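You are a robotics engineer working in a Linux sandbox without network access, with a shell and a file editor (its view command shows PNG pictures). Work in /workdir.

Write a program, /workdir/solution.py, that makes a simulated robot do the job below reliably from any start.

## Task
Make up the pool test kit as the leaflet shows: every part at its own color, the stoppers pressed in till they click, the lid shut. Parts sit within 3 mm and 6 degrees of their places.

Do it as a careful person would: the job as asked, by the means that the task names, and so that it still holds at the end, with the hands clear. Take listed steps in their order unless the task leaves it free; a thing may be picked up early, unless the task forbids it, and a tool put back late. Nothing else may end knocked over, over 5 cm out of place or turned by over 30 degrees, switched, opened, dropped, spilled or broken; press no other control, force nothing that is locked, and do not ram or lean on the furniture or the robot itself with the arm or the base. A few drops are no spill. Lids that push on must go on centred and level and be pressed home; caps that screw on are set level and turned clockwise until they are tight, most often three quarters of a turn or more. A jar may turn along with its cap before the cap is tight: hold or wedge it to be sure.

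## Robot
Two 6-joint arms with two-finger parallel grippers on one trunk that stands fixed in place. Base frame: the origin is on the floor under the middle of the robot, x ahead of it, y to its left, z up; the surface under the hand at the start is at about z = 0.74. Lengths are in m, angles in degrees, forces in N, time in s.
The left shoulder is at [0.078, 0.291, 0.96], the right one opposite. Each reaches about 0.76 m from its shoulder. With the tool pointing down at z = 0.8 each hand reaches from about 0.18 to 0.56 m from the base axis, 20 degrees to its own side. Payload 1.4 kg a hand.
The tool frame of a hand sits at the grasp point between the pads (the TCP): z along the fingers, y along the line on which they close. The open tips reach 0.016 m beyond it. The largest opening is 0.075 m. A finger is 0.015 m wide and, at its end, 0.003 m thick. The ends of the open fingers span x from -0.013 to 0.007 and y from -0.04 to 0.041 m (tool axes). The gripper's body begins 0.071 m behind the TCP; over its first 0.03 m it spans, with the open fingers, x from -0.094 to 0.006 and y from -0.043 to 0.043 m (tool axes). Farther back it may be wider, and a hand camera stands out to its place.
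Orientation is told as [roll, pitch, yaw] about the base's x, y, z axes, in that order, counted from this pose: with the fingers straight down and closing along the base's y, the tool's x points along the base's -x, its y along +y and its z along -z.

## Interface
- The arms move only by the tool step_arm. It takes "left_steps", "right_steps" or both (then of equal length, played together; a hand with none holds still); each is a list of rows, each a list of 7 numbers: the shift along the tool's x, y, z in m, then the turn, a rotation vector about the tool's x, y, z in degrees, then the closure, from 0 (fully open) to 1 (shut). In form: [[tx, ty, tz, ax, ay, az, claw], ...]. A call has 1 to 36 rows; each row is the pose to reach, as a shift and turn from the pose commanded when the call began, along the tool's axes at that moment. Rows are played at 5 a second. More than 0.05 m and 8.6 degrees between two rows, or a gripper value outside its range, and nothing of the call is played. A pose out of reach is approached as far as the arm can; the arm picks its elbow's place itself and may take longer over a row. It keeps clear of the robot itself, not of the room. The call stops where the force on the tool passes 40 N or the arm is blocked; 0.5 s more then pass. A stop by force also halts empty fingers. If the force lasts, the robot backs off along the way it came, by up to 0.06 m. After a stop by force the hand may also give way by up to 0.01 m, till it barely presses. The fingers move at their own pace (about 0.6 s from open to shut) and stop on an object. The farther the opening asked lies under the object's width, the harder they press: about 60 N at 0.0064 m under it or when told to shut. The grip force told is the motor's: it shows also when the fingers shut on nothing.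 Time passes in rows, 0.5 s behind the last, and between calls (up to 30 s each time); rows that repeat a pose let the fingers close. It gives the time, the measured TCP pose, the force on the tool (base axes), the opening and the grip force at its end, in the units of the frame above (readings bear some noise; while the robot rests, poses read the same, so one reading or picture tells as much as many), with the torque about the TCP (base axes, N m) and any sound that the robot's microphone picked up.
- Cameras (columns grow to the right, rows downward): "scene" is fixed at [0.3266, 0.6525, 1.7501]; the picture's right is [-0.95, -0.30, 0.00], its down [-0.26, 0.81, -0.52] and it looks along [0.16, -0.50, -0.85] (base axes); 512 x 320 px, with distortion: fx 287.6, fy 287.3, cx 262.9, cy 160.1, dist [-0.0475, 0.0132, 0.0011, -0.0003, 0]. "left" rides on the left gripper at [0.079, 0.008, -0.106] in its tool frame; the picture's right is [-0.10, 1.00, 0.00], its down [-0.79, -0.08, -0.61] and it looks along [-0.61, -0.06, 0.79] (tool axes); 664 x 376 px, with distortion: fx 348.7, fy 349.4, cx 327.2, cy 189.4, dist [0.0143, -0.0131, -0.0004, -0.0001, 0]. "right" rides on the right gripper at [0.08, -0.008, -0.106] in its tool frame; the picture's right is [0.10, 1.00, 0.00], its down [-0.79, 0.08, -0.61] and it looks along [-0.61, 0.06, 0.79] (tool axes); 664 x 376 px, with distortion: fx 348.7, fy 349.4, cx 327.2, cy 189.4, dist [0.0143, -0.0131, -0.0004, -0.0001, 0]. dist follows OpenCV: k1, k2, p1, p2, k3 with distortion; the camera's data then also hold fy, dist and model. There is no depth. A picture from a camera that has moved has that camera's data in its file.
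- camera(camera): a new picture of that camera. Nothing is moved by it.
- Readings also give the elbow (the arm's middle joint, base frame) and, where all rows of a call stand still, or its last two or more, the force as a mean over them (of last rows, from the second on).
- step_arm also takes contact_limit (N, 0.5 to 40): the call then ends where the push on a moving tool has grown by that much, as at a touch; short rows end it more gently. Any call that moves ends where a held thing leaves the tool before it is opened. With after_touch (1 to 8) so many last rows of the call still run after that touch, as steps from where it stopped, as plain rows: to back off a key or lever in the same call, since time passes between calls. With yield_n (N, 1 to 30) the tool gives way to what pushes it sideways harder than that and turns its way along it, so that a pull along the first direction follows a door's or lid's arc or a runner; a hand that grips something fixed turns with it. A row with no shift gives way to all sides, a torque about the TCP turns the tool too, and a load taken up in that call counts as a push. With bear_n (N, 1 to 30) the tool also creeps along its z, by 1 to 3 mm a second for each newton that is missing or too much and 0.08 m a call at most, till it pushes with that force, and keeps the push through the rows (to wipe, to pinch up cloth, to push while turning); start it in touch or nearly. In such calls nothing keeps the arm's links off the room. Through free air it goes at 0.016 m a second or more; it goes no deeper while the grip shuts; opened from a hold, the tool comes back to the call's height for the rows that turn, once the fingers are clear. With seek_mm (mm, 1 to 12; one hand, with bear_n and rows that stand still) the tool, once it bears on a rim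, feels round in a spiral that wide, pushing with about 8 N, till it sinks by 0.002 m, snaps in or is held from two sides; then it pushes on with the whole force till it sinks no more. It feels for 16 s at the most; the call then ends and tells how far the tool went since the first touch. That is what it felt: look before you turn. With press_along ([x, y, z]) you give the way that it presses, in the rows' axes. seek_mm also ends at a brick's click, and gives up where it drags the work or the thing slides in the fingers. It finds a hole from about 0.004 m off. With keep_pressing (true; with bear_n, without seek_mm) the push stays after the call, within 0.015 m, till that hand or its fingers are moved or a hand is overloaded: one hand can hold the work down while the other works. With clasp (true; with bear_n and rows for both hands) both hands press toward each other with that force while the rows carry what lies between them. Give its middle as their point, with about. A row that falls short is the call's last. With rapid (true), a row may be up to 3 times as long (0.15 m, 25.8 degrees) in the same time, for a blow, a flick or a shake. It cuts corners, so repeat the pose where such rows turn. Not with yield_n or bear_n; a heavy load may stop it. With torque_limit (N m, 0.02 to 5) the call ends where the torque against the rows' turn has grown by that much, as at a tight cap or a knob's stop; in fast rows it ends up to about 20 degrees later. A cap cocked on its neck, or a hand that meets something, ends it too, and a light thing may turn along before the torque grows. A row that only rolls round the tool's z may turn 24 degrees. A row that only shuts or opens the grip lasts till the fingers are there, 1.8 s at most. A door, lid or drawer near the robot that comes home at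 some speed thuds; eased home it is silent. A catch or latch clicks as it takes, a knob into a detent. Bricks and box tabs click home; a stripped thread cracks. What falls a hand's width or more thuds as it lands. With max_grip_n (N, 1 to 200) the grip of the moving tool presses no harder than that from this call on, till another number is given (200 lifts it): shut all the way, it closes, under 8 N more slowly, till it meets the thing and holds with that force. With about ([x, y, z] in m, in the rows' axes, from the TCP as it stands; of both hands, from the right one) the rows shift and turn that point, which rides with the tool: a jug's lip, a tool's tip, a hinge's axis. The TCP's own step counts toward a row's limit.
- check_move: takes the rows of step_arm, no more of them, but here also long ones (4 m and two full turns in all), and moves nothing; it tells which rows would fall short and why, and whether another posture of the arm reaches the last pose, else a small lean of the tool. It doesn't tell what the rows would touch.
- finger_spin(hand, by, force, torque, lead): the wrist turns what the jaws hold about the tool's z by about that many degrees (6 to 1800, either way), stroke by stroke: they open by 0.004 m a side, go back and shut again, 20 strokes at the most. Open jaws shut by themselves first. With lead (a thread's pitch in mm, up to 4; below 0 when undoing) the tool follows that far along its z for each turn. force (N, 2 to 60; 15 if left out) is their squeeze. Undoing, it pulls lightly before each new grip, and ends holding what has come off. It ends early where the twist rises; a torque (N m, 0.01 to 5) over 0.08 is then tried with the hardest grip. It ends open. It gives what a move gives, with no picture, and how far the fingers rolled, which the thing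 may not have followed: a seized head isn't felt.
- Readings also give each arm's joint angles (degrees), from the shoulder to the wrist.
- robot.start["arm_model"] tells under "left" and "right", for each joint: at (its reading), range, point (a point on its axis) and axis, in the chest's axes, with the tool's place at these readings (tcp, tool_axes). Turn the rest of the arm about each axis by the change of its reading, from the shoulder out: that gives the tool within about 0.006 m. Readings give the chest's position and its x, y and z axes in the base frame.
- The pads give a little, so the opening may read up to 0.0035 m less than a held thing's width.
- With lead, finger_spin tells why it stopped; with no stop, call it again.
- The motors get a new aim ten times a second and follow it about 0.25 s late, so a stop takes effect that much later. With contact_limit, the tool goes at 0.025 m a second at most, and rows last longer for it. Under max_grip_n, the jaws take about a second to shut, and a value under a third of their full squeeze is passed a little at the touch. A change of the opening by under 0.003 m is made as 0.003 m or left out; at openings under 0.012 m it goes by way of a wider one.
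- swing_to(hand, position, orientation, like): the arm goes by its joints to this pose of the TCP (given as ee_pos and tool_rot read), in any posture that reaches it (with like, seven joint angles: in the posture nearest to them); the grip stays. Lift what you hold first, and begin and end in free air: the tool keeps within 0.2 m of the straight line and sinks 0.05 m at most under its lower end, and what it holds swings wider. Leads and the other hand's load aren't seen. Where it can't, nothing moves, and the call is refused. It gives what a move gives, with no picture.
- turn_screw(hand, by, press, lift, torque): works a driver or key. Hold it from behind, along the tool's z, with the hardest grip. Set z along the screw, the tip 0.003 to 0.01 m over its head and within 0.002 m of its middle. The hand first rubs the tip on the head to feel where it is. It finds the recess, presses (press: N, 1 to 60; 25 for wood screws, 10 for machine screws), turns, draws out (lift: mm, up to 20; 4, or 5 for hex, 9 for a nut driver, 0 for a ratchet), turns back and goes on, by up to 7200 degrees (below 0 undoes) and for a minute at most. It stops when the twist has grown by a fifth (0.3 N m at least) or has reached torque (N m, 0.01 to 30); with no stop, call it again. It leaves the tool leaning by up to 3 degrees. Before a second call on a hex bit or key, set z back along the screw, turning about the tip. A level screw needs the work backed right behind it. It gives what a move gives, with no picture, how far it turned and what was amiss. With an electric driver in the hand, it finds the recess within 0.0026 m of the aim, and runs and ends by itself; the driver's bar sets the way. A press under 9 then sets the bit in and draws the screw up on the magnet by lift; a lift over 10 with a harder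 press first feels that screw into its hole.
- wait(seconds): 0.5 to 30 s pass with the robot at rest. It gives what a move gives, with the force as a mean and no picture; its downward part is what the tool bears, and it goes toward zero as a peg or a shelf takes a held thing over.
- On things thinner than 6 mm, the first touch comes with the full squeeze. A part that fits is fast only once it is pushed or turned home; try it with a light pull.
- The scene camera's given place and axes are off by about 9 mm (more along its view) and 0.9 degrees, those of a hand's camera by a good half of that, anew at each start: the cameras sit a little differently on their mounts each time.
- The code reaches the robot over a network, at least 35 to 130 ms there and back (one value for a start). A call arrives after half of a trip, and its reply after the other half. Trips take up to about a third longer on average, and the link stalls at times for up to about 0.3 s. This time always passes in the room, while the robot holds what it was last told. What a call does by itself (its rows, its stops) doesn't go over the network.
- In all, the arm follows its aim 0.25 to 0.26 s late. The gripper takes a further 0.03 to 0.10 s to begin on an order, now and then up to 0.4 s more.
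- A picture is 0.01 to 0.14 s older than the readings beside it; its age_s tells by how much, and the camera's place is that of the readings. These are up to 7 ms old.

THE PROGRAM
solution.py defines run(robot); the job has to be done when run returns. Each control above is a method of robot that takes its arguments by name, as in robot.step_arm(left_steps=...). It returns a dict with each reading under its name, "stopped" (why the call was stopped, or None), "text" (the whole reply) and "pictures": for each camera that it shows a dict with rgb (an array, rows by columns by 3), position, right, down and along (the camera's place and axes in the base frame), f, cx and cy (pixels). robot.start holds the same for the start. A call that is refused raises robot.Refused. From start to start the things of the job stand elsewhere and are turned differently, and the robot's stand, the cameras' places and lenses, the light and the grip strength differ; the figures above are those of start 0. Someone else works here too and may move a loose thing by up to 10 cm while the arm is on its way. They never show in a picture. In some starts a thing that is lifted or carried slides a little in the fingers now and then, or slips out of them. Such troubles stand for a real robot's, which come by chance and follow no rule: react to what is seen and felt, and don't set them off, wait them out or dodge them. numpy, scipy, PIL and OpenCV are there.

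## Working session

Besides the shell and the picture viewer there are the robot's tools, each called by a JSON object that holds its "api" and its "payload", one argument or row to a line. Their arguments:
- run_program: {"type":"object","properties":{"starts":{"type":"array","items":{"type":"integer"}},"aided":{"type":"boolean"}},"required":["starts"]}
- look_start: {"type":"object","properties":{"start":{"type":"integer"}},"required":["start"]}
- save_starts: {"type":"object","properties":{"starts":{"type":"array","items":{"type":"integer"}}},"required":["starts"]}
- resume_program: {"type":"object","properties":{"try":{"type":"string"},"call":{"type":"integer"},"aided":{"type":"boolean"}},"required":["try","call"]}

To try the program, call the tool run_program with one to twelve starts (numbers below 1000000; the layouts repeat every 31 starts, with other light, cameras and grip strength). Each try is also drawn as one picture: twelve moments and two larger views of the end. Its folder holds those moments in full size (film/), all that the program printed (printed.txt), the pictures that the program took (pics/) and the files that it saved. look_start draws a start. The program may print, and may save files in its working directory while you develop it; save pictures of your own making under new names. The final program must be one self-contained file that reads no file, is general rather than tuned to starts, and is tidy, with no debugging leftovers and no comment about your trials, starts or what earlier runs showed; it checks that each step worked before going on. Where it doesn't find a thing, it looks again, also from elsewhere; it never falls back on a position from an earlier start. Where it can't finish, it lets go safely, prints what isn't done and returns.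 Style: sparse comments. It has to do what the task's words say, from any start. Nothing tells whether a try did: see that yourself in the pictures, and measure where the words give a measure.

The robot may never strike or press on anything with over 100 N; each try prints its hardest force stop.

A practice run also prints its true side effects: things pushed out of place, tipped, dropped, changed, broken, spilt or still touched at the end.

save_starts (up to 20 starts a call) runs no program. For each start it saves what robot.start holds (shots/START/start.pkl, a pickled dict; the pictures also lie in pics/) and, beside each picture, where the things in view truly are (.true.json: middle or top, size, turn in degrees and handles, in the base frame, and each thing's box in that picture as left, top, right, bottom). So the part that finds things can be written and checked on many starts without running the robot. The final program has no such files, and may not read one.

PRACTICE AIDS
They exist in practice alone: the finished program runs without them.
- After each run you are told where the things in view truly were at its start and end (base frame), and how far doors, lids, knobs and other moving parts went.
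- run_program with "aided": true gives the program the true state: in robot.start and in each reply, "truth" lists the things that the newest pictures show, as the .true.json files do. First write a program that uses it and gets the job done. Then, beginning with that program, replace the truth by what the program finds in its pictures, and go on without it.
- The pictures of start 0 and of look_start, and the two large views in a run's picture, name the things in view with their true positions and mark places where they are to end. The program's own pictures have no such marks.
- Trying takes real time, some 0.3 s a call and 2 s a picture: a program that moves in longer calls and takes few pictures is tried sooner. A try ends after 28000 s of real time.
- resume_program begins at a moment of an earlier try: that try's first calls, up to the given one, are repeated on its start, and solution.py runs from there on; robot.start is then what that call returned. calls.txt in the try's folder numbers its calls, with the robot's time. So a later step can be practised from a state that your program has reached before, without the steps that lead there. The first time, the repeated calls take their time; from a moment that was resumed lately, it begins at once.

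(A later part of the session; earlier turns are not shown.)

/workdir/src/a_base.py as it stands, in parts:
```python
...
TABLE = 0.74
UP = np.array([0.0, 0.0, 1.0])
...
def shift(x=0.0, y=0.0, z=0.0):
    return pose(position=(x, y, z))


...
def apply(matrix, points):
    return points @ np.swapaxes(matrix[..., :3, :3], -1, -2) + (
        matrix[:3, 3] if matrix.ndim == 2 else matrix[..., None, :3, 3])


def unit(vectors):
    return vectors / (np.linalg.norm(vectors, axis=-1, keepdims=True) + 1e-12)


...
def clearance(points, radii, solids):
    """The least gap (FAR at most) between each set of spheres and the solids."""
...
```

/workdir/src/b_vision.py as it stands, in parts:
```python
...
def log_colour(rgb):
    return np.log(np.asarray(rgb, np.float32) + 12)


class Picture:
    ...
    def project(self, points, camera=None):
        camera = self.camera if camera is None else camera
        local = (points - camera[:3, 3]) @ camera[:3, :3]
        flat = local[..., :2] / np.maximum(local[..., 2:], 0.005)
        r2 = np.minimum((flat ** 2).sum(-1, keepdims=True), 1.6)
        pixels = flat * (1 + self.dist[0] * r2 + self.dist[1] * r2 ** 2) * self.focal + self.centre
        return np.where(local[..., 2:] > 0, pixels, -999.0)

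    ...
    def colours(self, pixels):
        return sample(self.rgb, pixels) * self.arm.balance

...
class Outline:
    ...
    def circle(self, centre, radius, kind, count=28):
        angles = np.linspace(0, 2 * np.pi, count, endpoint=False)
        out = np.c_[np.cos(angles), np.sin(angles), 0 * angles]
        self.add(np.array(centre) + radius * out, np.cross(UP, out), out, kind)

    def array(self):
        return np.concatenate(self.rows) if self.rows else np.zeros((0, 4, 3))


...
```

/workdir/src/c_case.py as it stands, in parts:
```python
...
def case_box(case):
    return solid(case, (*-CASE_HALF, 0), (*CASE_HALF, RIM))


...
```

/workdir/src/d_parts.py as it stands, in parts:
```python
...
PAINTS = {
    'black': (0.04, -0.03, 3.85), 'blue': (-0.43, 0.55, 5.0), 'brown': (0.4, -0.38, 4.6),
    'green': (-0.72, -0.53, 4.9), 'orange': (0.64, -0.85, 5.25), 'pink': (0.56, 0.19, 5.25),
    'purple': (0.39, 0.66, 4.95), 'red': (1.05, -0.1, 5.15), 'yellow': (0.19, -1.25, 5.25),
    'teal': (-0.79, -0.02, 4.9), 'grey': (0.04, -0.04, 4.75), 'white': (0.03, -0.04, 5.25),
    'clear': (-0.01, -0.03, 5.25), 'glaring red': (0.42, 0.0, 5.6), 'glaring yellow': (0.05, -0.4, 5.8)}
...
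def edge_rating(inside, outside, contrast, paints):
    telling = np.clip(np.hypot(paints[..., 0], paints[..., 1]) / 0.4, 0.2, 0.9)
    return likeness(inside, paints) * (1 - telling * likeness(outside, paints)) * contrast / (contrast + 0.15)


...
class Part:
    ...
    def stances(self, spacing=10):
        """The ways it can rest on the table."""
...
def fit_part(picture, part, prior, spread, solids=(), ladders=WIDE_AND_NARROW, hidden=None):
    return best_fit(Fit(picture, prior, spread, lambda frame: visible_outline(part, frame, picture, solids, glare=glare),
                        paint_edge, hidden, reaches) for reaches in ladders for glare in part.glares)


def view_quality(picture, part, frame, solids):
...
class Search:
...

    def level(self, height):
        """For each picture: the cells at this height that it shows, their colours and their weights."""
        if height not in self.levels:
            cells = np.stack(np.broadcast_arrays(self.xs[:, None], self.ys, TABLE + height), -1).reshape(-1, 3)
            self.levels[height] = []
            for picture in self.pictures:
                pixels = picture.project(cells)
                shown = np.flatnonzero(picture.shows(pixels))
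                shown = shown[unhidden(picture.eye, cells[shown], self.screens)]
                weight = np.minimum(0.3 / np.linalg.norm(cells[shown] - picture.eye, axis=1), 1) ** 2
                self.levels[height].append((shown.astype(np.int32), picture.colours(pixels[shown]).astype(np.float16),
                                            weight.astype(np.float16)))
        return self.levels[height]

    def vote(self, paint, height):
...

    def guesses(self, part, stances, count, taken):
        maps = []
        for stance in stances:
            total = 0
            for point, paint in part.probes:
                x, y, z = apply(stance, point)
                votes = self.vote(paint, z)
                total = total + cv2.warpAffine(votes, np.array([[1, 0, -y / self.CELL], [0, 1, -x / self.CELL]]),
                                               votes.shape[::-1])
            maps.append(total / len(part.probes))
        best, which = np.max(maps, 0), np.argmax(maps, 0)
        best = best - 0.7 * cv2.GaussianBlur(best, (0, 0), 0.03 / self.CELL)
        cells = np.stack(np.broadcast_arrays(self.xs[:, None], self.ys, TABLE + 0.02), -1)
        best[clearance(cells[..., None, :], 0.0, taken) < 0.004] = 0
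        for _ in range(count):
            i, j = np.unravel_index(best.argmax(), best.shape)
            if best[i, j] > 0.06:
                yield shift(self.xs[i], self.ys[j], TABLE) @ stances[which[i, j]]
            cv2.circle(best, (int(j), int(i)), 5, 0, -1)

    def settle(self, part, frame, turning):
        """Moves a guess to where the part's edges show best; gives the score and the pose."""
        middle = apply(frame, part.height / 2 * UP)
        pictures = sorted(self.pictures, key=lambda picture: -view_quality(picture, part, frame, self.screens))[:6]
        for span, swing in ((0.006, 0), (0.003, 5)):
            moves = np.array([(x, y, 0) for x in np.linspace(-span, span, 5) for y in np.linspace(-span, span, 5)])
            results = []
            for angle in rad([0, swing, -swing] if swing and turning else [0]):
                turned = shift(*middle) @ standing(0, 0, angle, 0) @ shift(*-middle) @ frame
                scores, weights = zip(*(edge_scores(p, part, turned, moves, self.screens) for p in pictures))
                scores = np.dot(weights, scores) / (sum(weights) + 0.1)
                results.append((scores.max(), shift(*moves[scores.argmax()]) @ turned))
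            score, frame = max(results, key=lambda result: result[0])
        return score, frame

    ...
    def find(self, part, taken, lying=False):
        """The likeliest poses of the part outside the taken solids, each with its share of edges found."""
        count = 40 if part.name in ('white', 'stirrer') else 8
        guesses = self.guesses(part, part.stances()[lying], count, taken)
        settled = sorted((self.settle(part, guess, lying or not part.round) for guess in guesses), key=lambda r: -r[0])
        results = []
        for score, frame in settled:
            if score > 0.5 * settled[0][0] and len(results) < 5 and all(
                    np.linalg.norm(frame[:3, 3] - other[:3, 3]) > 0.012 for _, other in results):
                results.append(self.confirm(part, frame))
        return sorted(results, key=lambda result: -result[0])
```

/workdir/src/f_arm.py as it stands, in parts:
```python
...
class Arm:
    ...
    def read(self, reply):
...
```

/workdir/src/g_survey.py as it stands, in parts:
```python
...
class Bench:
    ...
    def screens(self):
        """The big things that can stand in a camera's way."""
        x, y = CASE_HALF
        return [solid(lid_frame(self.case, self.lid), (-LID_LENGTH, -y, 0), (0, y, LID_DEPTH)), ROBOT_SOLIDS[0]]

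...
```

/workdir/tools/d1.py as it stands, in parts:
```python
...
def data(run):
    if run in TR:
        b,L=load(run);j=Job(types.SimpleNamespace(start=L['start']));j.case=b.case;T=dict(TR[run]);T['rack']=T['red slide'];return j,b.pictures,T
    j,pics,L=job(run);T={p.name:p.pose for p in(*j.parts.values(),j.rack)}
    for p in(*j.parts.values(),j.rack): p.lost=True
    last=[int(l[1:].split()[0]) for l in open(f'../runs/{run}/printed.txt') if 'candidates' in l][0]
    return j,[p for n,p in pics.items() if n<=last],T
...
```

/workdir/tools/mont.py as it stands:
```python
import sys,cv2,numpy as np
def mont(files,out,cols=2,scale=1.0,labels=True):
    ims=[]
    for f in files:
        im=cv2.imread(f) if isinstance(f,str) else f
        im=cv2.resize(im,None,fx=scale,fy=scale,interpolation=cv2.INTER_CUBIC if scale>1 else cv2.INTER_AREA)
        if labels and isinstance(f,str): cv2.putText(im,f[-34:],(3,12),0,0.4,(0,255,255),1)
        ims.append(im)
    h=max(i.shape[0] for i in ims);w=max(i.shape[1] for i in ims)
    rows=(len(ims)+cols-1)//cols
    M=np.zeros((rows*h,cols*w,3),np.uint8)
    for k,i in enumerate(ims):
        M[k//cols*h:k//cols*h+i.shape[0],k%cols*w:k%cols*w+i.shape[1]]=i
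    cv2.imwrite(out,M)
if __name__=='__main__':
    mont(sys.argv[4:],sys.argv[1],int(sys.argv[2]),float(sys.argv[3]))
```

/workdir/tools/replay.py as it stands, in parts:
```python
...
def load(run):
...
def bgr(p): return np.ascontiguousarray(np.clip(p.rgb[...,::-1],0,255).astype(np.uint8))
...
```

```bash
cd /workdir && sed -n 301,600p src/i_job.py; cat src/j_run.py dev/util.py
```

```text
        arm = self.carrier or self.arms[0]
        self.back_off(arm)
        joints, _ = self.views(arm, apply(self.case, PLATE * UP), 0.3, 0.45)
        for goal in [arm.joints, *joints[:6]]:
            self.move(arm, goal)
            fit = find_case(self.look(arm))
            if fit:
                self.set_case(fit.pose)
                return
        raise Stuck('the case was not found again')

    # ---- taking and placing

    def back_off(self, arm):
        """Leaves by the way that the hand came."""
        way, arm.way_out = [tool for tool in arm.way_out if tool[2, 3] > arm.tool()[2, 3] + 0.004], []
        if way:
            arm.glide(way)

    def still_held(self):
        return self.carrier.gap > 0.0015 and -0.0055 < self.carrier.gap - self.width < 0.004

    def check_held(self):
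        if not self.still_held():
            raise Trouble('the part is not in the fingers')

    def fetch(self, part):
        grips = self.grips[part]
        options = self.pick_reaches(part, grips)
        choice, _, _ = self.first_hop(part, grips, costs_of(options))
        arm, grip, reach = self.arms[choice // len(grips)], grips[choice % len(grips)], options[choice]
        debug(part.name, arm.name, 'tilt', np.degrees(np.arccos(-grip.tool[2, 2])), grip.width, 'lid', reach.lid_lowered, 'open', reach.opening)
        if reach.lid_lowered:
            self.park(arm)
            self.lower_lid(self.other(arm), LID_ANGLES[:LOWERED_STEPS])
        else:
            self.park(self.other(arm))
        arm.claw = 1 - reach.opening / WIDEST
        self.move(arm, arm.joints_for(shift(*reach.empty[-1]) @ reach.tool))
        screens = self.things(part) + wall_solids(self.case) + self.screens()
        sought, part.sought = part.sought, False
        seen, fit = self.sight(arm.look(), part, part.pose, screens)
        if fit.share < 0.45 or fit.hits < 10:
            if not sought:
                part.lost = True
                raise Trouble(f'the {part.name} was not where it had been')
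            seen = part.pose
        change = six_of(inv(part.pose) @ seen)
        if np.linalg.norm(change[:3]) > 0.012 or np.linalg.norm(change[3:]) > rad(12):
            self.note(part, seen)
            raise Trouble(f'the {part.name} had moved')
        tool = seen @ inv(part.pose) @ reach.tool
        part.lost, arm.way_out = True, shifted(tool, reach.empty)
        arm.glide(arm.way_out[-2::-1])
        arm.settle(tool, 0.002)
        seen, fit = self.sight(arm.look(), part, seen, screens)
        if fit.share < 0.15 and not sought:
            raise Trouble(f'the {part.name} was not between the fingers')
        if fit.share > 0.6:
            tool = seen @ inv(part.pose) @ reach.tool
            arm.settle(tool, 0.0025)
        self.held = centred(part, grip, inv(arm.tool()) @ tool @ inv(grip.tool))
        arm.set_gap(0, max_grip_n=part.squeeze)
        debug(' gap', arm.gap * 1e3, arm.grip, arm.force)
        self.carrier, self.width = arm, grip.width
        if not self.still_held():
            self.carrier = None
            arm.set_gap(reach.opening)
            raise Trouble(f'the fingers missed the {part.name}')
        self.rack.members.pop(part, None)
        body = part.spheres()
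        arm.load = np.c_[apply(self.held, body[:, :3]), body[:, 3]]
        arm.way_out = shifted(tool, reach.laden)
        self.back_off(arm)

    def let_go(self, part, reach):
        arm = self.carrier
        arm.ease()
        part.pose, part.lost = arm.tool() @ self.held, False
        self.carrier, arm.load = None, np.zeros((0, 4))
        arm.way_out = shifted(arm.tool(), reach.empty)
        arm.set_gap(reach.opening)
        self.back_off(arm)

    def deliver(self, part):
        arm = self.carrier
        picture = arm.look()
        self.check_held()
        draw('held', picture, [self.measure_held(picture, part)])
        if self.lid_holder:
            tool = arm.tool()
            self.move(arm, tucked(arm, rad(25) * arm.side, 0.34, max(tool[2, 3], 0.92), lean_of(tool * -1)))
            self.raise_lid()
        grips = [Grip(inv(self.held), self.width), *self.grips[part]]
        entry = np.full(len(self.arms) * len(grips), np.inf)
        entry[self.arms.index(arm) * len(grips)] = 0
        _, reach, at_seat = self.first_hop(part, grips, entry)
        goal = reach.tool @ self.held
        self.park(self.other(arm))
        way = shifted(reach.tool, reach.laden)
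        self.move(arm, arm.joints_for(way[-1]))
        arm.way_out = way
        if at_seat:
            self.insert(arm, part, reach, inv(self.base_of(part)) @ goal)
        else:
            arm.glide(way[-2:0:-1] + [shift(z=0.012) @ reach.tool])
            self.measure_held(arm.look(), part)
            self.check_held()
            arm.glide([shift(z=0.004) @ goal @ inv(self.held), shift(z=-0.007) @ goal @ inv(self.held)], 0.005, touching=True)
            debug(' set', arm.miss(goal @ inv(self.held)) * 1e3)
            self.let_go(part, reach)
            part.pose = shift(*(part.pose - goal)[:2, 3]) @ goal

    def aim_at_seat(self, arm, part, goal, height):
        """Lines the held part up over its place by sight; gives the tool's pose for the goal."""
        picture = arm.look()
        self.check_held()
        fit = self.measure_held(picture, part)
        draw('put', picture, [fit])
        base = self.sight_base(picture, part, picture.tool @ self.held)
        debug(' rel', six_of(inv(base @ goal) @ picture.tool @ self.held) * 1e3)
        tool = base @ goal @ inv(self.held)
        arm.glide([shift(z=height) @ tool])
        arm.settle(shift(z=height) @ tool, 0.001)
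        return tool

    def lower_into(self, arm, tool, height, enough):
        """Lowers the tool to this height over its goal, feeling round if the part catches before `enough`."""
        arm.glide([shift(z=height) @ tool], 0.006, touching=True)
        angles = np.linspace(0, 2 * np.pi, 9)
        for radius in (0.003, 0.005, 0.007, None):
            debug(' down', arm.miss(tool) * 1e3, arm.force, extras(arm.reply))
            if -arm.miss(tool)[2] < enough or not radius:
                return -arm.miss(tool)[2] < enough
            circle = [shift(radius * np.cos(a), radius * np.sin(a), height) @ tool for a in angles]
            arm.play(arm.joints_for(np.array(circle + [shift(z=height) @ tool] * 2)), touching=True)

    def press_till_click(self, arm, tool):
        for depth in np.arange(0.02, 0.12, 0.008):
            if 'snap' in arm.sounds or 'click' in arm.sounds or arm.force[2] > 29:
                break
            arm.send(in_steps([arm.aim, forward(arm.side, arm.joints_for(shift(z=-depth) @ tool))[0]], 0.008))
            debug(' press', depth, arm.miss(tool) * 1e3, arm.force, arm.sounds)
        return 'snap' in arm.sounds or 'click' in arm.sounds

    def insert(self, arm, part, reach, goal):
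        rim = part.depth - reach.drop
        arm.glide([tool for tool in arm.way_out[-2::-1] if tool[2, 3] > reach.tool[2, 3] + rim + 0.02]
                  + [shift(z=rim + 0.02) @ reach.tool])
        self.aim_at_seat(arm, part, goal, rim + 0.005)
        arm.sounds = ''
        for _ in range(3):
            tool = self.aim_at_seat(arm, part, goal, rim + 0.003)
            if (self.lower_into(arm, tool, max(rim - 0.014, -0.007), rim - 0.004)
                    and self.lower_into(arm, tool, -0.007 * (not reach.drop), 0.005)):
                break
            arm.glide([shift(z=rim + 0.008) @ tool])
        else:
            raise Trouble(f'the {part.name} did not go in')
        self.check_held()
        clicked = part.clicks and self.press_till_click(arm, tool)
        self.let_go(part, reach)
        part.pose = self.seat_of(part)
        if part.clicks and not clicked:
            self.press_home(part)
        self.check_seated(arm, part)

    def press_home(self, part):
        """Presses on the part's top with the shut fingertips."""
        grips = grips_for(part, [(0, (0, 0, part.height + 0.0095), 0.0, 0)])
        options = [(grip.cost + reach.cost, arm, reach) for arm in self.arms for grip, reach in zip(grips, reaches(
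            arm, part, part.pose, grips, self.surroundings(arm, part), self.socket(part), part.depth, False))]
        cost, arm, reach = min(options, key=lambda option: option[0])
        if not np.isfinite(cost):
            raise Stuck(f'the {part.name} cannot be pressed home')
        self.park(self.other(arm))
        arm.claw = 1.0
        self.move(arm, arm.joints_for(shift(*reach.empty[-1]) @ reach.tool))
        seen, fit = self.sight(arm.look(), part, part.pose, self.things(part))
        tool = shift(*(seen - part.pose)[:2, 3] * (fit.share > 0.45)) @ reach.tool
        arm.way_out, arm.sounds = shifted(tool, reach.empty), ''
        arm.glide([arm.way_out[-2], shift(z=0.01) @ tool])
        arm.settle(shift(z=0.01) @ tool, 0.0015)
        arm.glide([shift(z=-0.012) @ tool], 0.006, touching=True)
        if part.clicks and not self.press_till_click(arm, tool):
            print(f'No click was heard from the {part.name}.')
        arm.ease()
        self.back_off(arm)
        return arm

    def check_seated(self, arm, part):
        picture = arm.look()
        seat = self.sight_base(picture, part, part.pose) @ part.seat
        fit = fit_part(picture, part, seat, np.r_[0.002, 0.002, 0.004, 0.03, 0.03, 0.001 if part.round else 0.02],
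                       self.things(part, part.host) + self.socket(part))
        draw('done', picture, [fit])
        debug(' done', fit.share, fit.hits, six_of(inv(seat) @ fit.pose) * 1e3, true_of(part))
        part.placed = True

    def recover(self, part):
        """Brings the hands clear after a step has failed, and notes what has become of the part."""
        arm = self.carrier
        if arm:
            arm.read(arm.robot.wait(seconds=1))
            if not self.still_held():
                part.pose = standing(*apply(arm.tool() @ self.held, part.height / 2 * UP)[:2])
                self.carrier, arm.load = None, np.zeros((0, 4))
        for arm in self.arms:
            self.back_off(arm)
        if self.lid_holder and not self.carrier:
            self.park(self.other(self.lid_holder))
            self.raise_lid()

    def install(self, part):
        for _ in range(16):
            try:
                if self.carrier:
                    self.deliver(part)
                elif part.lost:
                    self.find_again(part)
                else:
                    self.fetch(part)
            except Trouble as trouble:
                print(f'{part.name}: {trouble}; trying again.')
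                self.recover(part)
            if part.placed:
                return
        raise Stuck(f'the {part.name} could not be put in its place')

    # ---- the lid

    def lower_lid(self, arm, angles):
        """Pinches the tab and leads the lid through these angles, as far as the arm can."""
        path, _ = self.way_for_lid(arm, angles)
        arm.claw = 0.0
        way = [path[0] @ shift(z=-back) for back in (0, 0.03, 0.07)]
        self.move(arm, arm.joints_for(way[-1]))
        arm.way_out = way
        arm.glide(way[-2::-1])
        arm.settle(path[0], 0.002)
        arm.set_gap(0, max_grip_n=15)
        debug(' tab', arm.gap, len(path))
        if abs(arm.gap - TAB_WIDTH) > 0.006:
            arm.set_gap(WIDEST)
            raise Trouble('the fingers missed the tab')
        self.lid_holder, self.lid_way, self.lid, arm.way_out = arm, path, angles[len(path) - 1], []
        arm.glide(path[1:], 0.012, touching=True)
        debug(' led', arm.gap, arm.miss(path[-1]) * 1e3, arm.force, extras(arm.reply))

    def release_lid(self):
        arm, self.lid_holder = self.lid_holder, None
        arm.ease()
        arm.set_gap(0.066)
        away = arm.tool() @ shift(z=-0.02)
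        arm.glide([away, shift(z=max(0.03, TABLE + 0.15 - away[2, 3])) @ away], 0.008)
        debug(' released', arm.sounds)

    def raise_lid(self):
        arm = self.lid_holder
        arm.glide(self.lid_way[-2::-1], 0.012, touching=True)
        debug(' raised', arm.gap, arm.miss(self.lid_way[0]) * 1e3, arm.force, extras(arm.reply))
        self.lid = LID_OPEN
        self.release_lid()
        self.park(arm)

    def shut_lid(self):
        ways = [(*self.way_for_lid(arm, LID_ANGLES), arm) for arm in self.arms]
        _, _, arm = min(ways, key=lambda way: way[1] - len(way[0]))
        self.park(self.other(arm))
        arm.sounds = ''
        self.lower_lid(arm, LID_ANGLES)
        if self.lid < 0.01:
            arm.glide([shift(z=-0.006) @ self.lid_way[-1]], 0.004, touching=True)
        self.release_lid()
        self.lid = 0.0
        draw('lid', arm.look(), [])
        self.park(arm)


def run(robot):
    robot = Spy(robot)
    job = Job(robot)
    try:
        job.first_look()
        job.calibrate()
        job.find_parts()
        job.mark_work_area()
        for part in job.parts.values():
            SPY.mark(job)
            job.install(part)
        job.shut_lid()
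    except (Stuck, Trouble) as problem:
        print(f'Stopped: {problem}.')
    finally:
        finish(robot, job)


import pickle, time, sys, types, traceback, os
np.set_printoptions(precision=2, suppress=True, linewidth=190)
SPY=None
def debug(*a): print(f'[{SPY.n if SPY else 0} {time.process_time():.0f}s]',*[np.round(x,3) if isinstance(x,(float,np.floating)) else x for x in a])
def extras(r): return {k:v for k,v in r.items() if not k.startswith(('left_','right_','chest')) and 'allow' not in k and k not in('text','pictures','truth','time_s') and v is not None}
def draw(tag,p,fits):
    if SPY is None: return
    im=cv2.resize(np.ascontiguousarray(p.rgb[...,::-1]),None,fx=2,fy=2,interpolation=cv2.INTER_CUBIC)
    for f in fits:
        if f is None: continue
        for u,m in zip(p.project(apply(f.pose,f.edges[:,0])),f.miss): cv2.circle(im,tuple((2*u+.5).round().astype(int)),1,(0,255,0) if abs(m)<.9 else (255,0,255),-1)
    cv2.imwrite(f'd{SPY.n:04d}_{tag}.jpg',im[::-1,::-1],[cv2.IMWRITE_JPEG_QUALITY,80])
class Spy:
    def __init__(s,robot,n=0):
        global SPY; SPY=s
        s.r=robot; s.start=robot.start; s.Refused=robot.Refused; s.log=[]; s.last=robot.start; s.n=n; s.truth={}; s.marks={}; s.moves=[]
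    def __getattr__(s,k):
        def call(**kw):
            s.n+=1; r=getattr(s.r,k)(**kw)
            for t in r.get('truth') or []: s.truth[t['name']]=t
            if k=='camera':
                d=dict(r['pictures'][kw['camera']]); d['rgb']=cv2.imencode('.png',np.asarray(d['rgb']))[1]
                s.log.append(dict(h=kw['camera'],n=s.n,r={a:b for a,b in s.last.items() if a not in('pictures','text')},pic=d,truth=r.get('truth')))
            elif 'left_ee_pos' in r: s.last=r; s.moves.append((s.n,k,kw,{a:b for a,b in r.items() if a not in('pictures','text','truth')}))
            return r
        return call
    def mark(s,j):
        s.marks[s.n]=pickle.dumps(state_of(j))
    def save(s,**kw):
        pickle.dump(dict(log=s.log,start=dict(s.start),truth=s.truth,marks=s.marks,moves=s.moves,**kw),open('log.pkl','wb'))
def plain(o): return {k:v for k,v in vars(o).items() if isinstance(v,(np.ndarray,float,int,bool,type(None)))}
PART_STATE=('pose','placed','lost','sought')
def state_of(j):
    return dict(job=plain(j),arms=[plain(a) for a in j.arms],parts={p.name:{k:getattr(p,k) for k in PART_STATE} for p in(*j.parts.values(),j.rack)},members=[p.name for p in j.rack.members])
def restore(j,st):
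    vars(j).update(st['job'])
    for a,d in zip(j.arms,st['arms']): vars(a).update(d)
    for p in(*j.parts.values(),j.rack): vars(p).update(st['parts'][p.name])
    j.rack.members={p:v for p,v in j.rack.members.items() if p.name in st['members']}
def resumed(robot,run,n):
    L=pickle.load(open(f'/workdir/runs/{run}/log.pkl','rb'))
    spy=Spy(robot,n);j=Job(types.SimpleNamespace(start=L['start']))
    if n in L.get('marks',{}): restore(j,pickle.loads(L['marks'][n]))
    else:
        for a,e in zip(j.arms,L['errors']): a.base,a.sag,a.zeros,a.lens=e[:4];a.claw=1
        j.case=L['case']
        for e in L['log']:
            a=j.arms[e['h']=='right'];a.read(e['r']);d=dict(e['pic']);d['rgb']=cv2.imdecode(d['rgb'],1);j.pictures.append(Picture(d,a))
        j.balance_colours();j.find_parts()
    for a in j.arms:
        a.robot=spy;a.read(robot.start)
        if n not in L.get('marks',{}): a.aim=a.reading()
    spy.start=L['start'];spy.mark(j)
    return spy,j
def finish(spy,j): spy.mark(j);spy.save(case=j.case,errors=[(a.base,a.sag,a.zeros,a.lens) for a in j.arms])
VERBOSE=False
def true_of(part):
    for t in (SPY.log[-1]['truth'] or []):
        n=t['name'].replace(' reagent bottle','').replace('large ','').replace(' color slide',' slide').replace('twin comparator ','').replace('sample ','')
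        if n==part.name: return f"true {t['centre']} tilt {t.get('tilt')} z {t.get('foot_top_z')}"
    return ''
```

```bash
cd /workdir && cat tools/d1.py tools/d4.py tools/replay.py; cat build.sh; ls runs
```

```text
from replay import *
S.debug=lambda*a:None
TR=pickle.load(open('../v/truth.pkl','rb'))
def data(run):
    if run in TR:
        b,L=load(run);j=Job(types.SimpleNamespace(start=L['start']));j.case=b.case;T=dict(TR[run]);T['rack']=T['red slide'];return j,b.pictures,T
    j,pics,L=job(run);T={p.name:p.pose for p in(*j.parts.values(),j.rack)}
    for p in(*j.parts.values(),j.rack): p.lost=True
    last=[int(l[1:].split()[0]) for l in open(f'../runs/{run}/printed.txt') if 'candidates' in l][0]
    return j,[p for n,p in pics.items() if n<=last],T
if __name__=='__main__':
  only=sys.argv[1].split(',') if sys.argv[1]!='all' else SEARCH_ORDER
  for run in sys.argv[2:]:
    j,pics,T=data(run);t=time.time();s=j.searcher(pics);o=run+': '
    for n in SEARCH_ORDER:
        part=j.parts.get(n,j.rack)
        if n in only:
            r=j.candidates(s,part);d=[np.linalg.norm(f[:2,3]-T[n][:2,3]) if n in T else 0 for _,f in r]
            good=max([a for (a,_),e in zip(r,d) if e<.012],default=0);bad=max([a for (a,_),e in zip(r,d) if e>.03],default=0)
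            o+=f'{n[:3]}{"S"*(" " in n)} {good*100:.0f}|{bad*100:.0f} '
        if n in T:
            j.note(part,T[n])
            if n not in('block','tube'): s.screens+=part.solids(T[n])
    print(o,round(time.time()-t),flush=True)
from d1 import *
out=[]
for run in ('021_start0','010_start9','010_start14'):
    j,pics,T=data(run);s=j.searcher(pics);part=j.parts['white']
    for n in SEARCH_ORDER[:12]:
        p=j.parts.get(n,j.rack);j.note(p,T[n])
        if n not in('block','tube'): s.screens+=p.solids(T[n])
    G=list(s.guesses(part,part.stances()[0],150,j.things(part)+[case_box(j.case)]))
    d=[np.linalg.norm(g[:2,3]-T['white'][:2,3]) for g in G];k=int(np.argmin(d));print(run,T['white'][:2,3],len(G),k,d[k],s.settle(part,G[k],False)[0],s.settle(part,T['white'],False)[0],s.confirm(part,T['white'])[0])
    v=np.mean([s.vote('white',z) for z in(.03,.076,.088)],0);im=cv2.resize((v*255).clip(0,255).astype(np.uint8),None,fx=2,fy=2);im=cv2.cvtColor(im,8)
    px=lambda F:(int((F[1,3]-s.ys[0])/.002),int((F[0,3]-s.xs[0])/.002))
    for g in G[:40]: cv2.circle(im,px(g),2,(0,0,255),-1)
    cv2.circle(im,px(T['white']),12,(0,255,0),1);out.append(im[::-1,::-1].copy())
mont(out,'../v/m.png',2)
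import sys,pickle,types,importlib
sys.path.insert(0,'/workdir');sys.path.insert(0,'/workdir/tools')
import solution as S
from solution import *
from mont import mont
def load(run):
    L=pickle.load(open(f'/workdir/runs/{run}/log.pkl','rb'))
    robot=types.SimpleNamespace(start=L['start'])
    b=Bench(robot)
    if L.get('errors'):
        for a,e in zip(b.arms,L['errors']): a.base,a.sag,a.zeros,a.lens=e[:4]
    b.case=L.get('case')
    for e in L['log']:
        a=b.arms[e['h']=='right'];a.read(e['r']);d=dict(e['pic']);d['rgb']=cv2.imdecode(d['rgb'],1)
        p=Picture(d,a);p.n=e['n'];b.pictures.append(p)
    if b.case is not None: b.balance_colours()
    return b,L
def bgr(p): return np.ascontiguousarray(np.clip(p.rgb[...,::-1],0,255).astype(np.uint8))
def job(run,n=None):
    """Job as at the last mark <= n, and the run's pictures by call number."""
    L=pickle.load(open(f'/workdir/runs/{run}/log.pkl','rb'))
    j=Job(types.SimpleNamespace(start=L['start']));ms=sorted(L['marks'])
    restore(j,pickle.loads(L['marks'][max([m for m in ms if m<=(n or 0)] or ms[:1])]));pics={}
    for e in L['log']:
        a=j.arms[e['h']=='right'];a.read(e['r']);d=dict(e['pic']);d['rgb']=cv2.imdecode(d['rgb'],1)
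        pics[e['n']]=Picture(d,a);pics[e['n']].truth=e.get('truth')
    return j,pics,L
#!/bin/bash
cd /workdir; cat src/*.py ${1:+dev/util.py} $@ > solution.py; python3 -c "import solution" 
002_start1
003_start0
004_start0
005_start0
006_start0
006_start3
007_start0
007_start3
008_start0
009_start0
010_start1
010_start14
010_start18
010_start3
010_start6
010_start7
010_start9
011_start0
012_start0
013_start0
014_start0
015_start0
016_start7
017_start7
018_start7
019_start7
020_start7
021_start0
021_start7
```

View /workdir/start0/pics/000_scene.png

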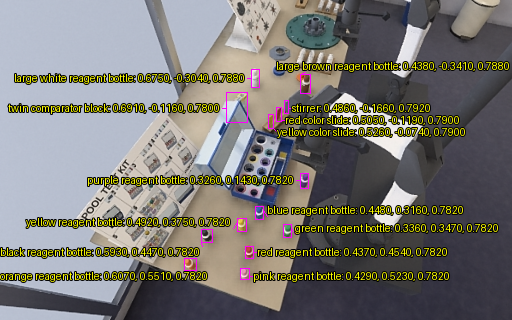

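```bash
cd /workdir && python3 - <<'E'
import re
s=open('src/d_parts.py').read()
old=s[s.index("    def guesses(self, part, stances, count, taken):"):s.index("    def settle(self, part, frame, turning):")]
new='''    def paint_votes(self, part, stance):
        total = 0
        for point, paint in part.probes:
            x, y, z = apply(stance, point)
            votes = self.vote(paint, z)
            total = total + cv2.warpAffine(votes, np.array([[1, 0, -y / self.CELL], [0, 1, -x / self.CELL]]),
                                           votes.shape[::-1])
        return total / len(part.probes)

    def flank_votes(self, part):
        """How well both flanks of an upright round part show at each cell."""
        cells = self.cells(0.0).reshape(-1, 3)
        flanks = [(z, r0, PAINTS[paint]) for z0, z1, r0, r1, paint in part.sections if paint and r0 == r1
                  for z in np.arange(z0 + 0.006, z1, 0.016)]
        total, weights = np.zeros((2, len(cells)), np.float32)
        for picture, (shown, _, weight) in zip(self.pictures, self.level(0.039)):
            across, ratings = unit(np.cross(UP, cells[shown] - picture.eye)), np.zeros((2, len(shown)))
            for (z, radius, paint), (k, sign) in itertools.product(flanks, enumerate((1, -1))):
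                inside, outside = (log_colour(picture.colours(picture.project(cells[shown] + z * UP + sign * r * across)))
                                   for r in (radius - 0.003, radius + 0.003))
                ratings[k] += edge_rating(inside, outside, np.linalg.norm(outside - inside, axis=1), np.array(paint))
            total[shown] += weight * np.sqrt(ratings.prod(0)) / len(flanks)
            weights[shown] += weight
        return (total / (weights + 0.15)).reshape(len(self.xs), -1)

    def guesses(self, part, stances, count, taken, by_flanks):
        maps = [self.flank_votes(part) if by_flanks else self.paint_votes(part, stance) for stance in stances]
        best, which = np.max(maps, 0), np.argmax(maps, 0)
        best = best - 0.7 * cv2.GaussianBlur(best, (0, 0), 0.03 / self.CELL)
        best[clearance(self.cells(0.02)[..., None, :], 0.0, taken) < 0.004] = 0
        for _ in range(count):
            i, j = np.unravel_index(best.argmax(), best.shape)
            if best[i, j] > 0.05:
                yield shift(self.xs[i], self.ys[j], TABLE) @ stances[which[i, j]]
            cv2.circle(best, (int(j), int(i)), 5, 0, -1)

'''
s=s.replace(old,new)
s=s.replace('''    def level(self, height):''','''    def cells(self, height):
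        return np.stack(np.broadcast_arrays(self.xs[:, None], self.ys, TABLE + height), -1)

    def level(self, height):''')
s=s.replace('''            cells = np.stack(np.broadcast_arrays(self.xs[:, None], self.ys, TABLE + height), -1).reshape(-1, 3)
''','''            cells = self.cells(height).reshape(-1, 3)
''')
s=s.replace('''        count = 40 if part.name in ('white', 'stirrer') else 8
        guesses = self.guesses(part, part.stances()[lying], count, taken)
''','''        plain = part.name in ('white', 'stirrer')
        guesses = self.guesses(part, part.stances()[lying], 30 if plain else 8, taken, plain and not lying)
''')
open('src/d_parts.py','w').write(s)
s=open('tools/d4.py').read()
s=s.replace("+[case_box(j.case)]))","+[case_box(j.case)],True))").replace("v=np.mean([s.vote('white',z) for z in(.03,.076,.088)],0)","v=2*s.flank_votes(part)").replace("G[:40]","G[:10]")
open('tools/d4.py','w').write(s)
E
./build.sh dev/none.py; rm -f v/m.png; cd tools; time python3 d4.py
```

```text
021_start0 [ 0.67 -0.32] 150 1 0.007018086215039829 0.24288590139733798 0.24568474103894966 0.6390239750987505
010_start9 [ 0.51 -0.32] 150 42 0.03466210281966339 0.15581360713926704 0.18247897140821098 0.5117653059873719
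010_start14 [ 0.61 -0.25] 150 41 0.003980126915489705 0.27748954794361647 0.2791117364585054 0.5273596901482749
real	0m27.466s
user	0m27.258s
sys	0m0.200s
```

View /workdir/v/m.png

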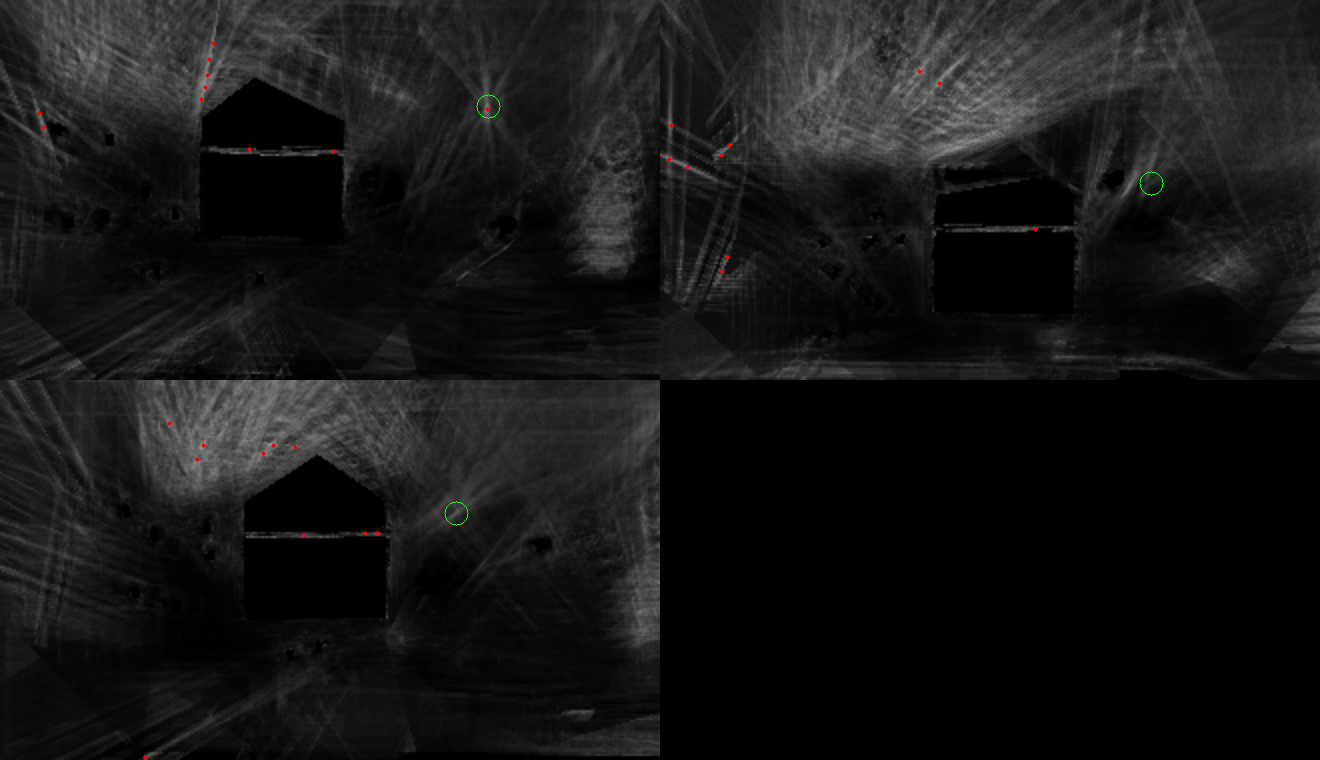

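```bash
cd /workdir/tools && cat d3.py; python3 - <<'E'
import pickle,numpy as np
L=pickle.load(open('../v/layouts.pkl','rb'))
k=list(L)[0];print(type(L),k,L[k].keys() if hasattr(L[k],'keys') else type(L[k]))
for n in ('white','brown','tube','teal stopper','yellow stopper','red stopper','block','red slide','yellow','black','pink'):
    print(n,' '.join(f"{L[s][n][0,3]:.2f},{L[s][n][1,3]:.2f}" for s in L if n in L[s]))
E
```

```text
from replay import *
run,name,lo,hi=sys.argv[1:5];j,pics,L=job(run);part=j.parts.get(name,j.rack);out=[]
for n,p in pics.items():
    if int(lo)<=n<=int(hi):
        q=view_quality(p,part,part.pose,j.screens())
        if q<.05: continue
        f=fit_part(p,part,part.pose,np.r_[[.004]*3,[.03]*3],j.screens(),(10,5,2.5));print(n,round(q,2),round(f.share,2),f.tried,six_of(inv(part.pose)@f.pose)*1e3)
        c=p.project(apply(part.pose,part.height/2*UP));r=int(.075*350/np.linalg.norm(p.eye-part.pose[:3,3]));k=160/r
        A=np.array([[-k,0,160+k*c[0]],[0,-k,160+k*c[1]]]);im=cv2.warpAffine(bgr(p),A,(320,320),flags=cv2.INTER_CUBIC)
        for u in p.project(apply(f.pose,visible_outline(part,f.pose,p,j.screens())[:,0])): cv2.circle(im,tuple((A@[*u,1]).round().astype(int)),1,(255,0,255),-1)
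        for u,m in zip(f.pixels,f.miss): cv2.circle(im,tuple((A@[*u,1]).round().astype(int)),1,(0,255,0),-1)
        cv2.putText(im,f'{n} {f.share:.2f}',(2,12),0,.45,(0,0,0));out.append(im)
mont(out[:12],'../v/m.png',4)
<class 'dict'> 0 <class 'tuple'>Traceback (most recent call last):
  File "<stdin>", line 5, in <module>
  File "<stdin>", line 5, in <genexpr>
ValueError: The truth value of an array with more than one element is ambiguous. Use a.any() or a.all()
```

```bash
cd /workdir/tools && cat p1.py | head -30; python3 - <<'E'
import pickle,numpy as np
L=pickle.load(open('../v/layouts.pkl','rb'))
print([type(x) for x in L[0]])
D=[x for x in L[0] if isinstance(x,dict)][0]; i=[isinstance(x,dict) for x in L[0]].index(True)
for n in ('white','brown','tube','teal stopper','yellow stopper','red stopper','block','red slide','yellow','black','pink'):
    print(n,' '.join(f"{L[s][i][n][0,3]*100:.0f},{L[s][i][n][1,3]*100:.0f}" for s in L if n in L[s][i]))
E
cat > d5.py <<'E'
from d1 import *
name=sys.argv[1];out=[]
for run in sys.argv[2:]:
    j,pics,T=data(run);part=j.parts[name];F=T[name]
    for p in sorted(pics,key=lambda p:-view_quality(p,part,F,j.screens()))[:6]:
        f=fit_part(p,part,F,np.r_[[.004]*3,[.03]*3],j.screens(),[(10,5,2.5)])
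        c=p.project(apply(F,part.height/2*UP));r=int(.085*350/np.linalg.norm(p.eye-F[:3,3]));k=110/r
        A=np.array([[-k,0,110+k*c[0]],[0,-k,110+k*c[1]]]);im=cv2.warpAffine(bgr(p),A,(220,220),flags=cv2.INTER_CUBIC)
        cv2.putText(im,f'{f.share:.2f} {np.linalg.norm(p.eye-F[:3,3]):.2f}',(2,12),0,.45,(0,0,255));out.append(im)
mont(out,'../v/m.png',6)
E
rm -f ../v/m.png; python3 d5.py white 021_start0 010_start9 010_start14 010_start3
```

```text
from replay import *
S.debug=lambda*a:None
LY=pickle.load(open('../v/layouts.pkl','rb'))
st=pickle.load(open('../shots/0/start.pkl','rb'))
def setup(s):
    case,T=LY[s];j=Job(types.SimpleNamespace(start=st));j.case=case
    for a in j.arms: a.joints=home(a)
    j.note(j.rack,T['red slide'])
    for n,p in j.parts.items():
        if n in T and p not in j.rack.members: j.note(p,T[n])
    for p in j.parts.values():
        if p.pose is None: p.pose=case;p.skip=True
    j.mark_work_area();return j
def simulate(j,p):
    o='';tot=0
    for hop in range(5):
        G=j.grips[p];opt=j.pick_reaches(p,G)
        try: k,put,seat=j.first_hop(p,G,costs_of(opt))
        except Stuck: return o+f'NONE({costs_of(opt).min():.1f})',99
        g=G[k%len(G)];c=opt[k].cost+g.cost+put.cost;tot+=c+4*(hop>0)
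        o+=f"[{'lr'[k//len(G)]} {opt[k].cost:.1f}+{g.cost:.1f}+{put.cost:.1f} t{np.degrees(np.arctan2(g.tool[2,0]*-1,-g.tool[2,2])):.0f} w{g.width*1e3:.0f}{' LID'*opt[k].lid_lowered}{' SKEW'*bool(opt[k].opening>.07)}{f' drop{put.drop*1e3:.0f}'*(put.drop>.007)}]"
        j.rack.members.pop(p,None)
        if seat: return o,tot
        p.pose=put.tool@inv(g.tool)
    return o,99
if __name__=='__main__':
  for s in map(int,sys.argv[1:] or LY):
    j=setup(s);t=time.time();o=f'{s}: '
    for n,p in j.parts.items():
        if not hasattr(p,'skip'):
[<class 'numpy.ndarray'>, <class 'dict'>]
white 67,-31 36,-26 54,-26 49,-17 70,-27 41,-50 70,-37 60,-21 36,-33 51,-32 47,-37 61,-36 61,-25 52,-41 38,-24 69,-32 24,-2 77,-16
brown 43,-35 27,-38 57,-36 58,-35 45,-32 44,-38 60,-32 53,-25 69,-24 51,-24 43,-45 57,-25 55,-42 48,-22 68,-20 30,-12 59,-5 39,-22
tube 34,-27 45,-36 34,-28 55,-9 33,-4 60,-18 41,-21 28,-24 44,-34 19,-15 41,-39 42,-52 36,-15 40,-22 30,-19 30,-18 69,-18 68,-11
teal stopper 31,-42 21,-29 36,-39 34,-20
yellow stopper 40,-18 49,-29 22,-11 26,-37 30,-23 31,-18 31,-15
red stopper 38,-6 35,-35 41,-33 26,-20 35,-26 37,-34 34,-24 31,-36 41,-41 28,-34 41,-30 32,-42 35,-26 34,-23 26,-21 29,-39 29,-25 36,-11
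block 69,-12 63,-36 42,-22 20,-27 45,-22 39,-26 65,-21 40,-50 56,-53 34,-48 30,-14 19,-11 77,-13 68,-33 69,-40 70,-20 44,-32 36,-36
red slide 50,-13 55,-40 61,-9 35,-24 58,-25 58,-30 51,-26 41,-37 52,-36 42,-33 57,-28 40,-32 48,-25 58,-27 49,-30 43,-33 46,-14 52,-17
yellow 49,37 27,20 31,33 55,10 51,42 39,31 61,29 57,7 64,21 39,24 44,38 44,25 43,30 57,17 48,21 30,22 28,42 57,31
black 59,44 57,29 28,24 36,32 36,13 58,31 36,45 48,23 46,18 40,17 34,20 21,4 33,8 42,42 31,15 38,18 42,41 55,40
pink 43,52 55,16 42,43 40,24 67,22 28,37 49,29 41,17 64,31 52,8 34,41 19,10 61,40 54,34 57,38 45,19 20,44 64,24
```

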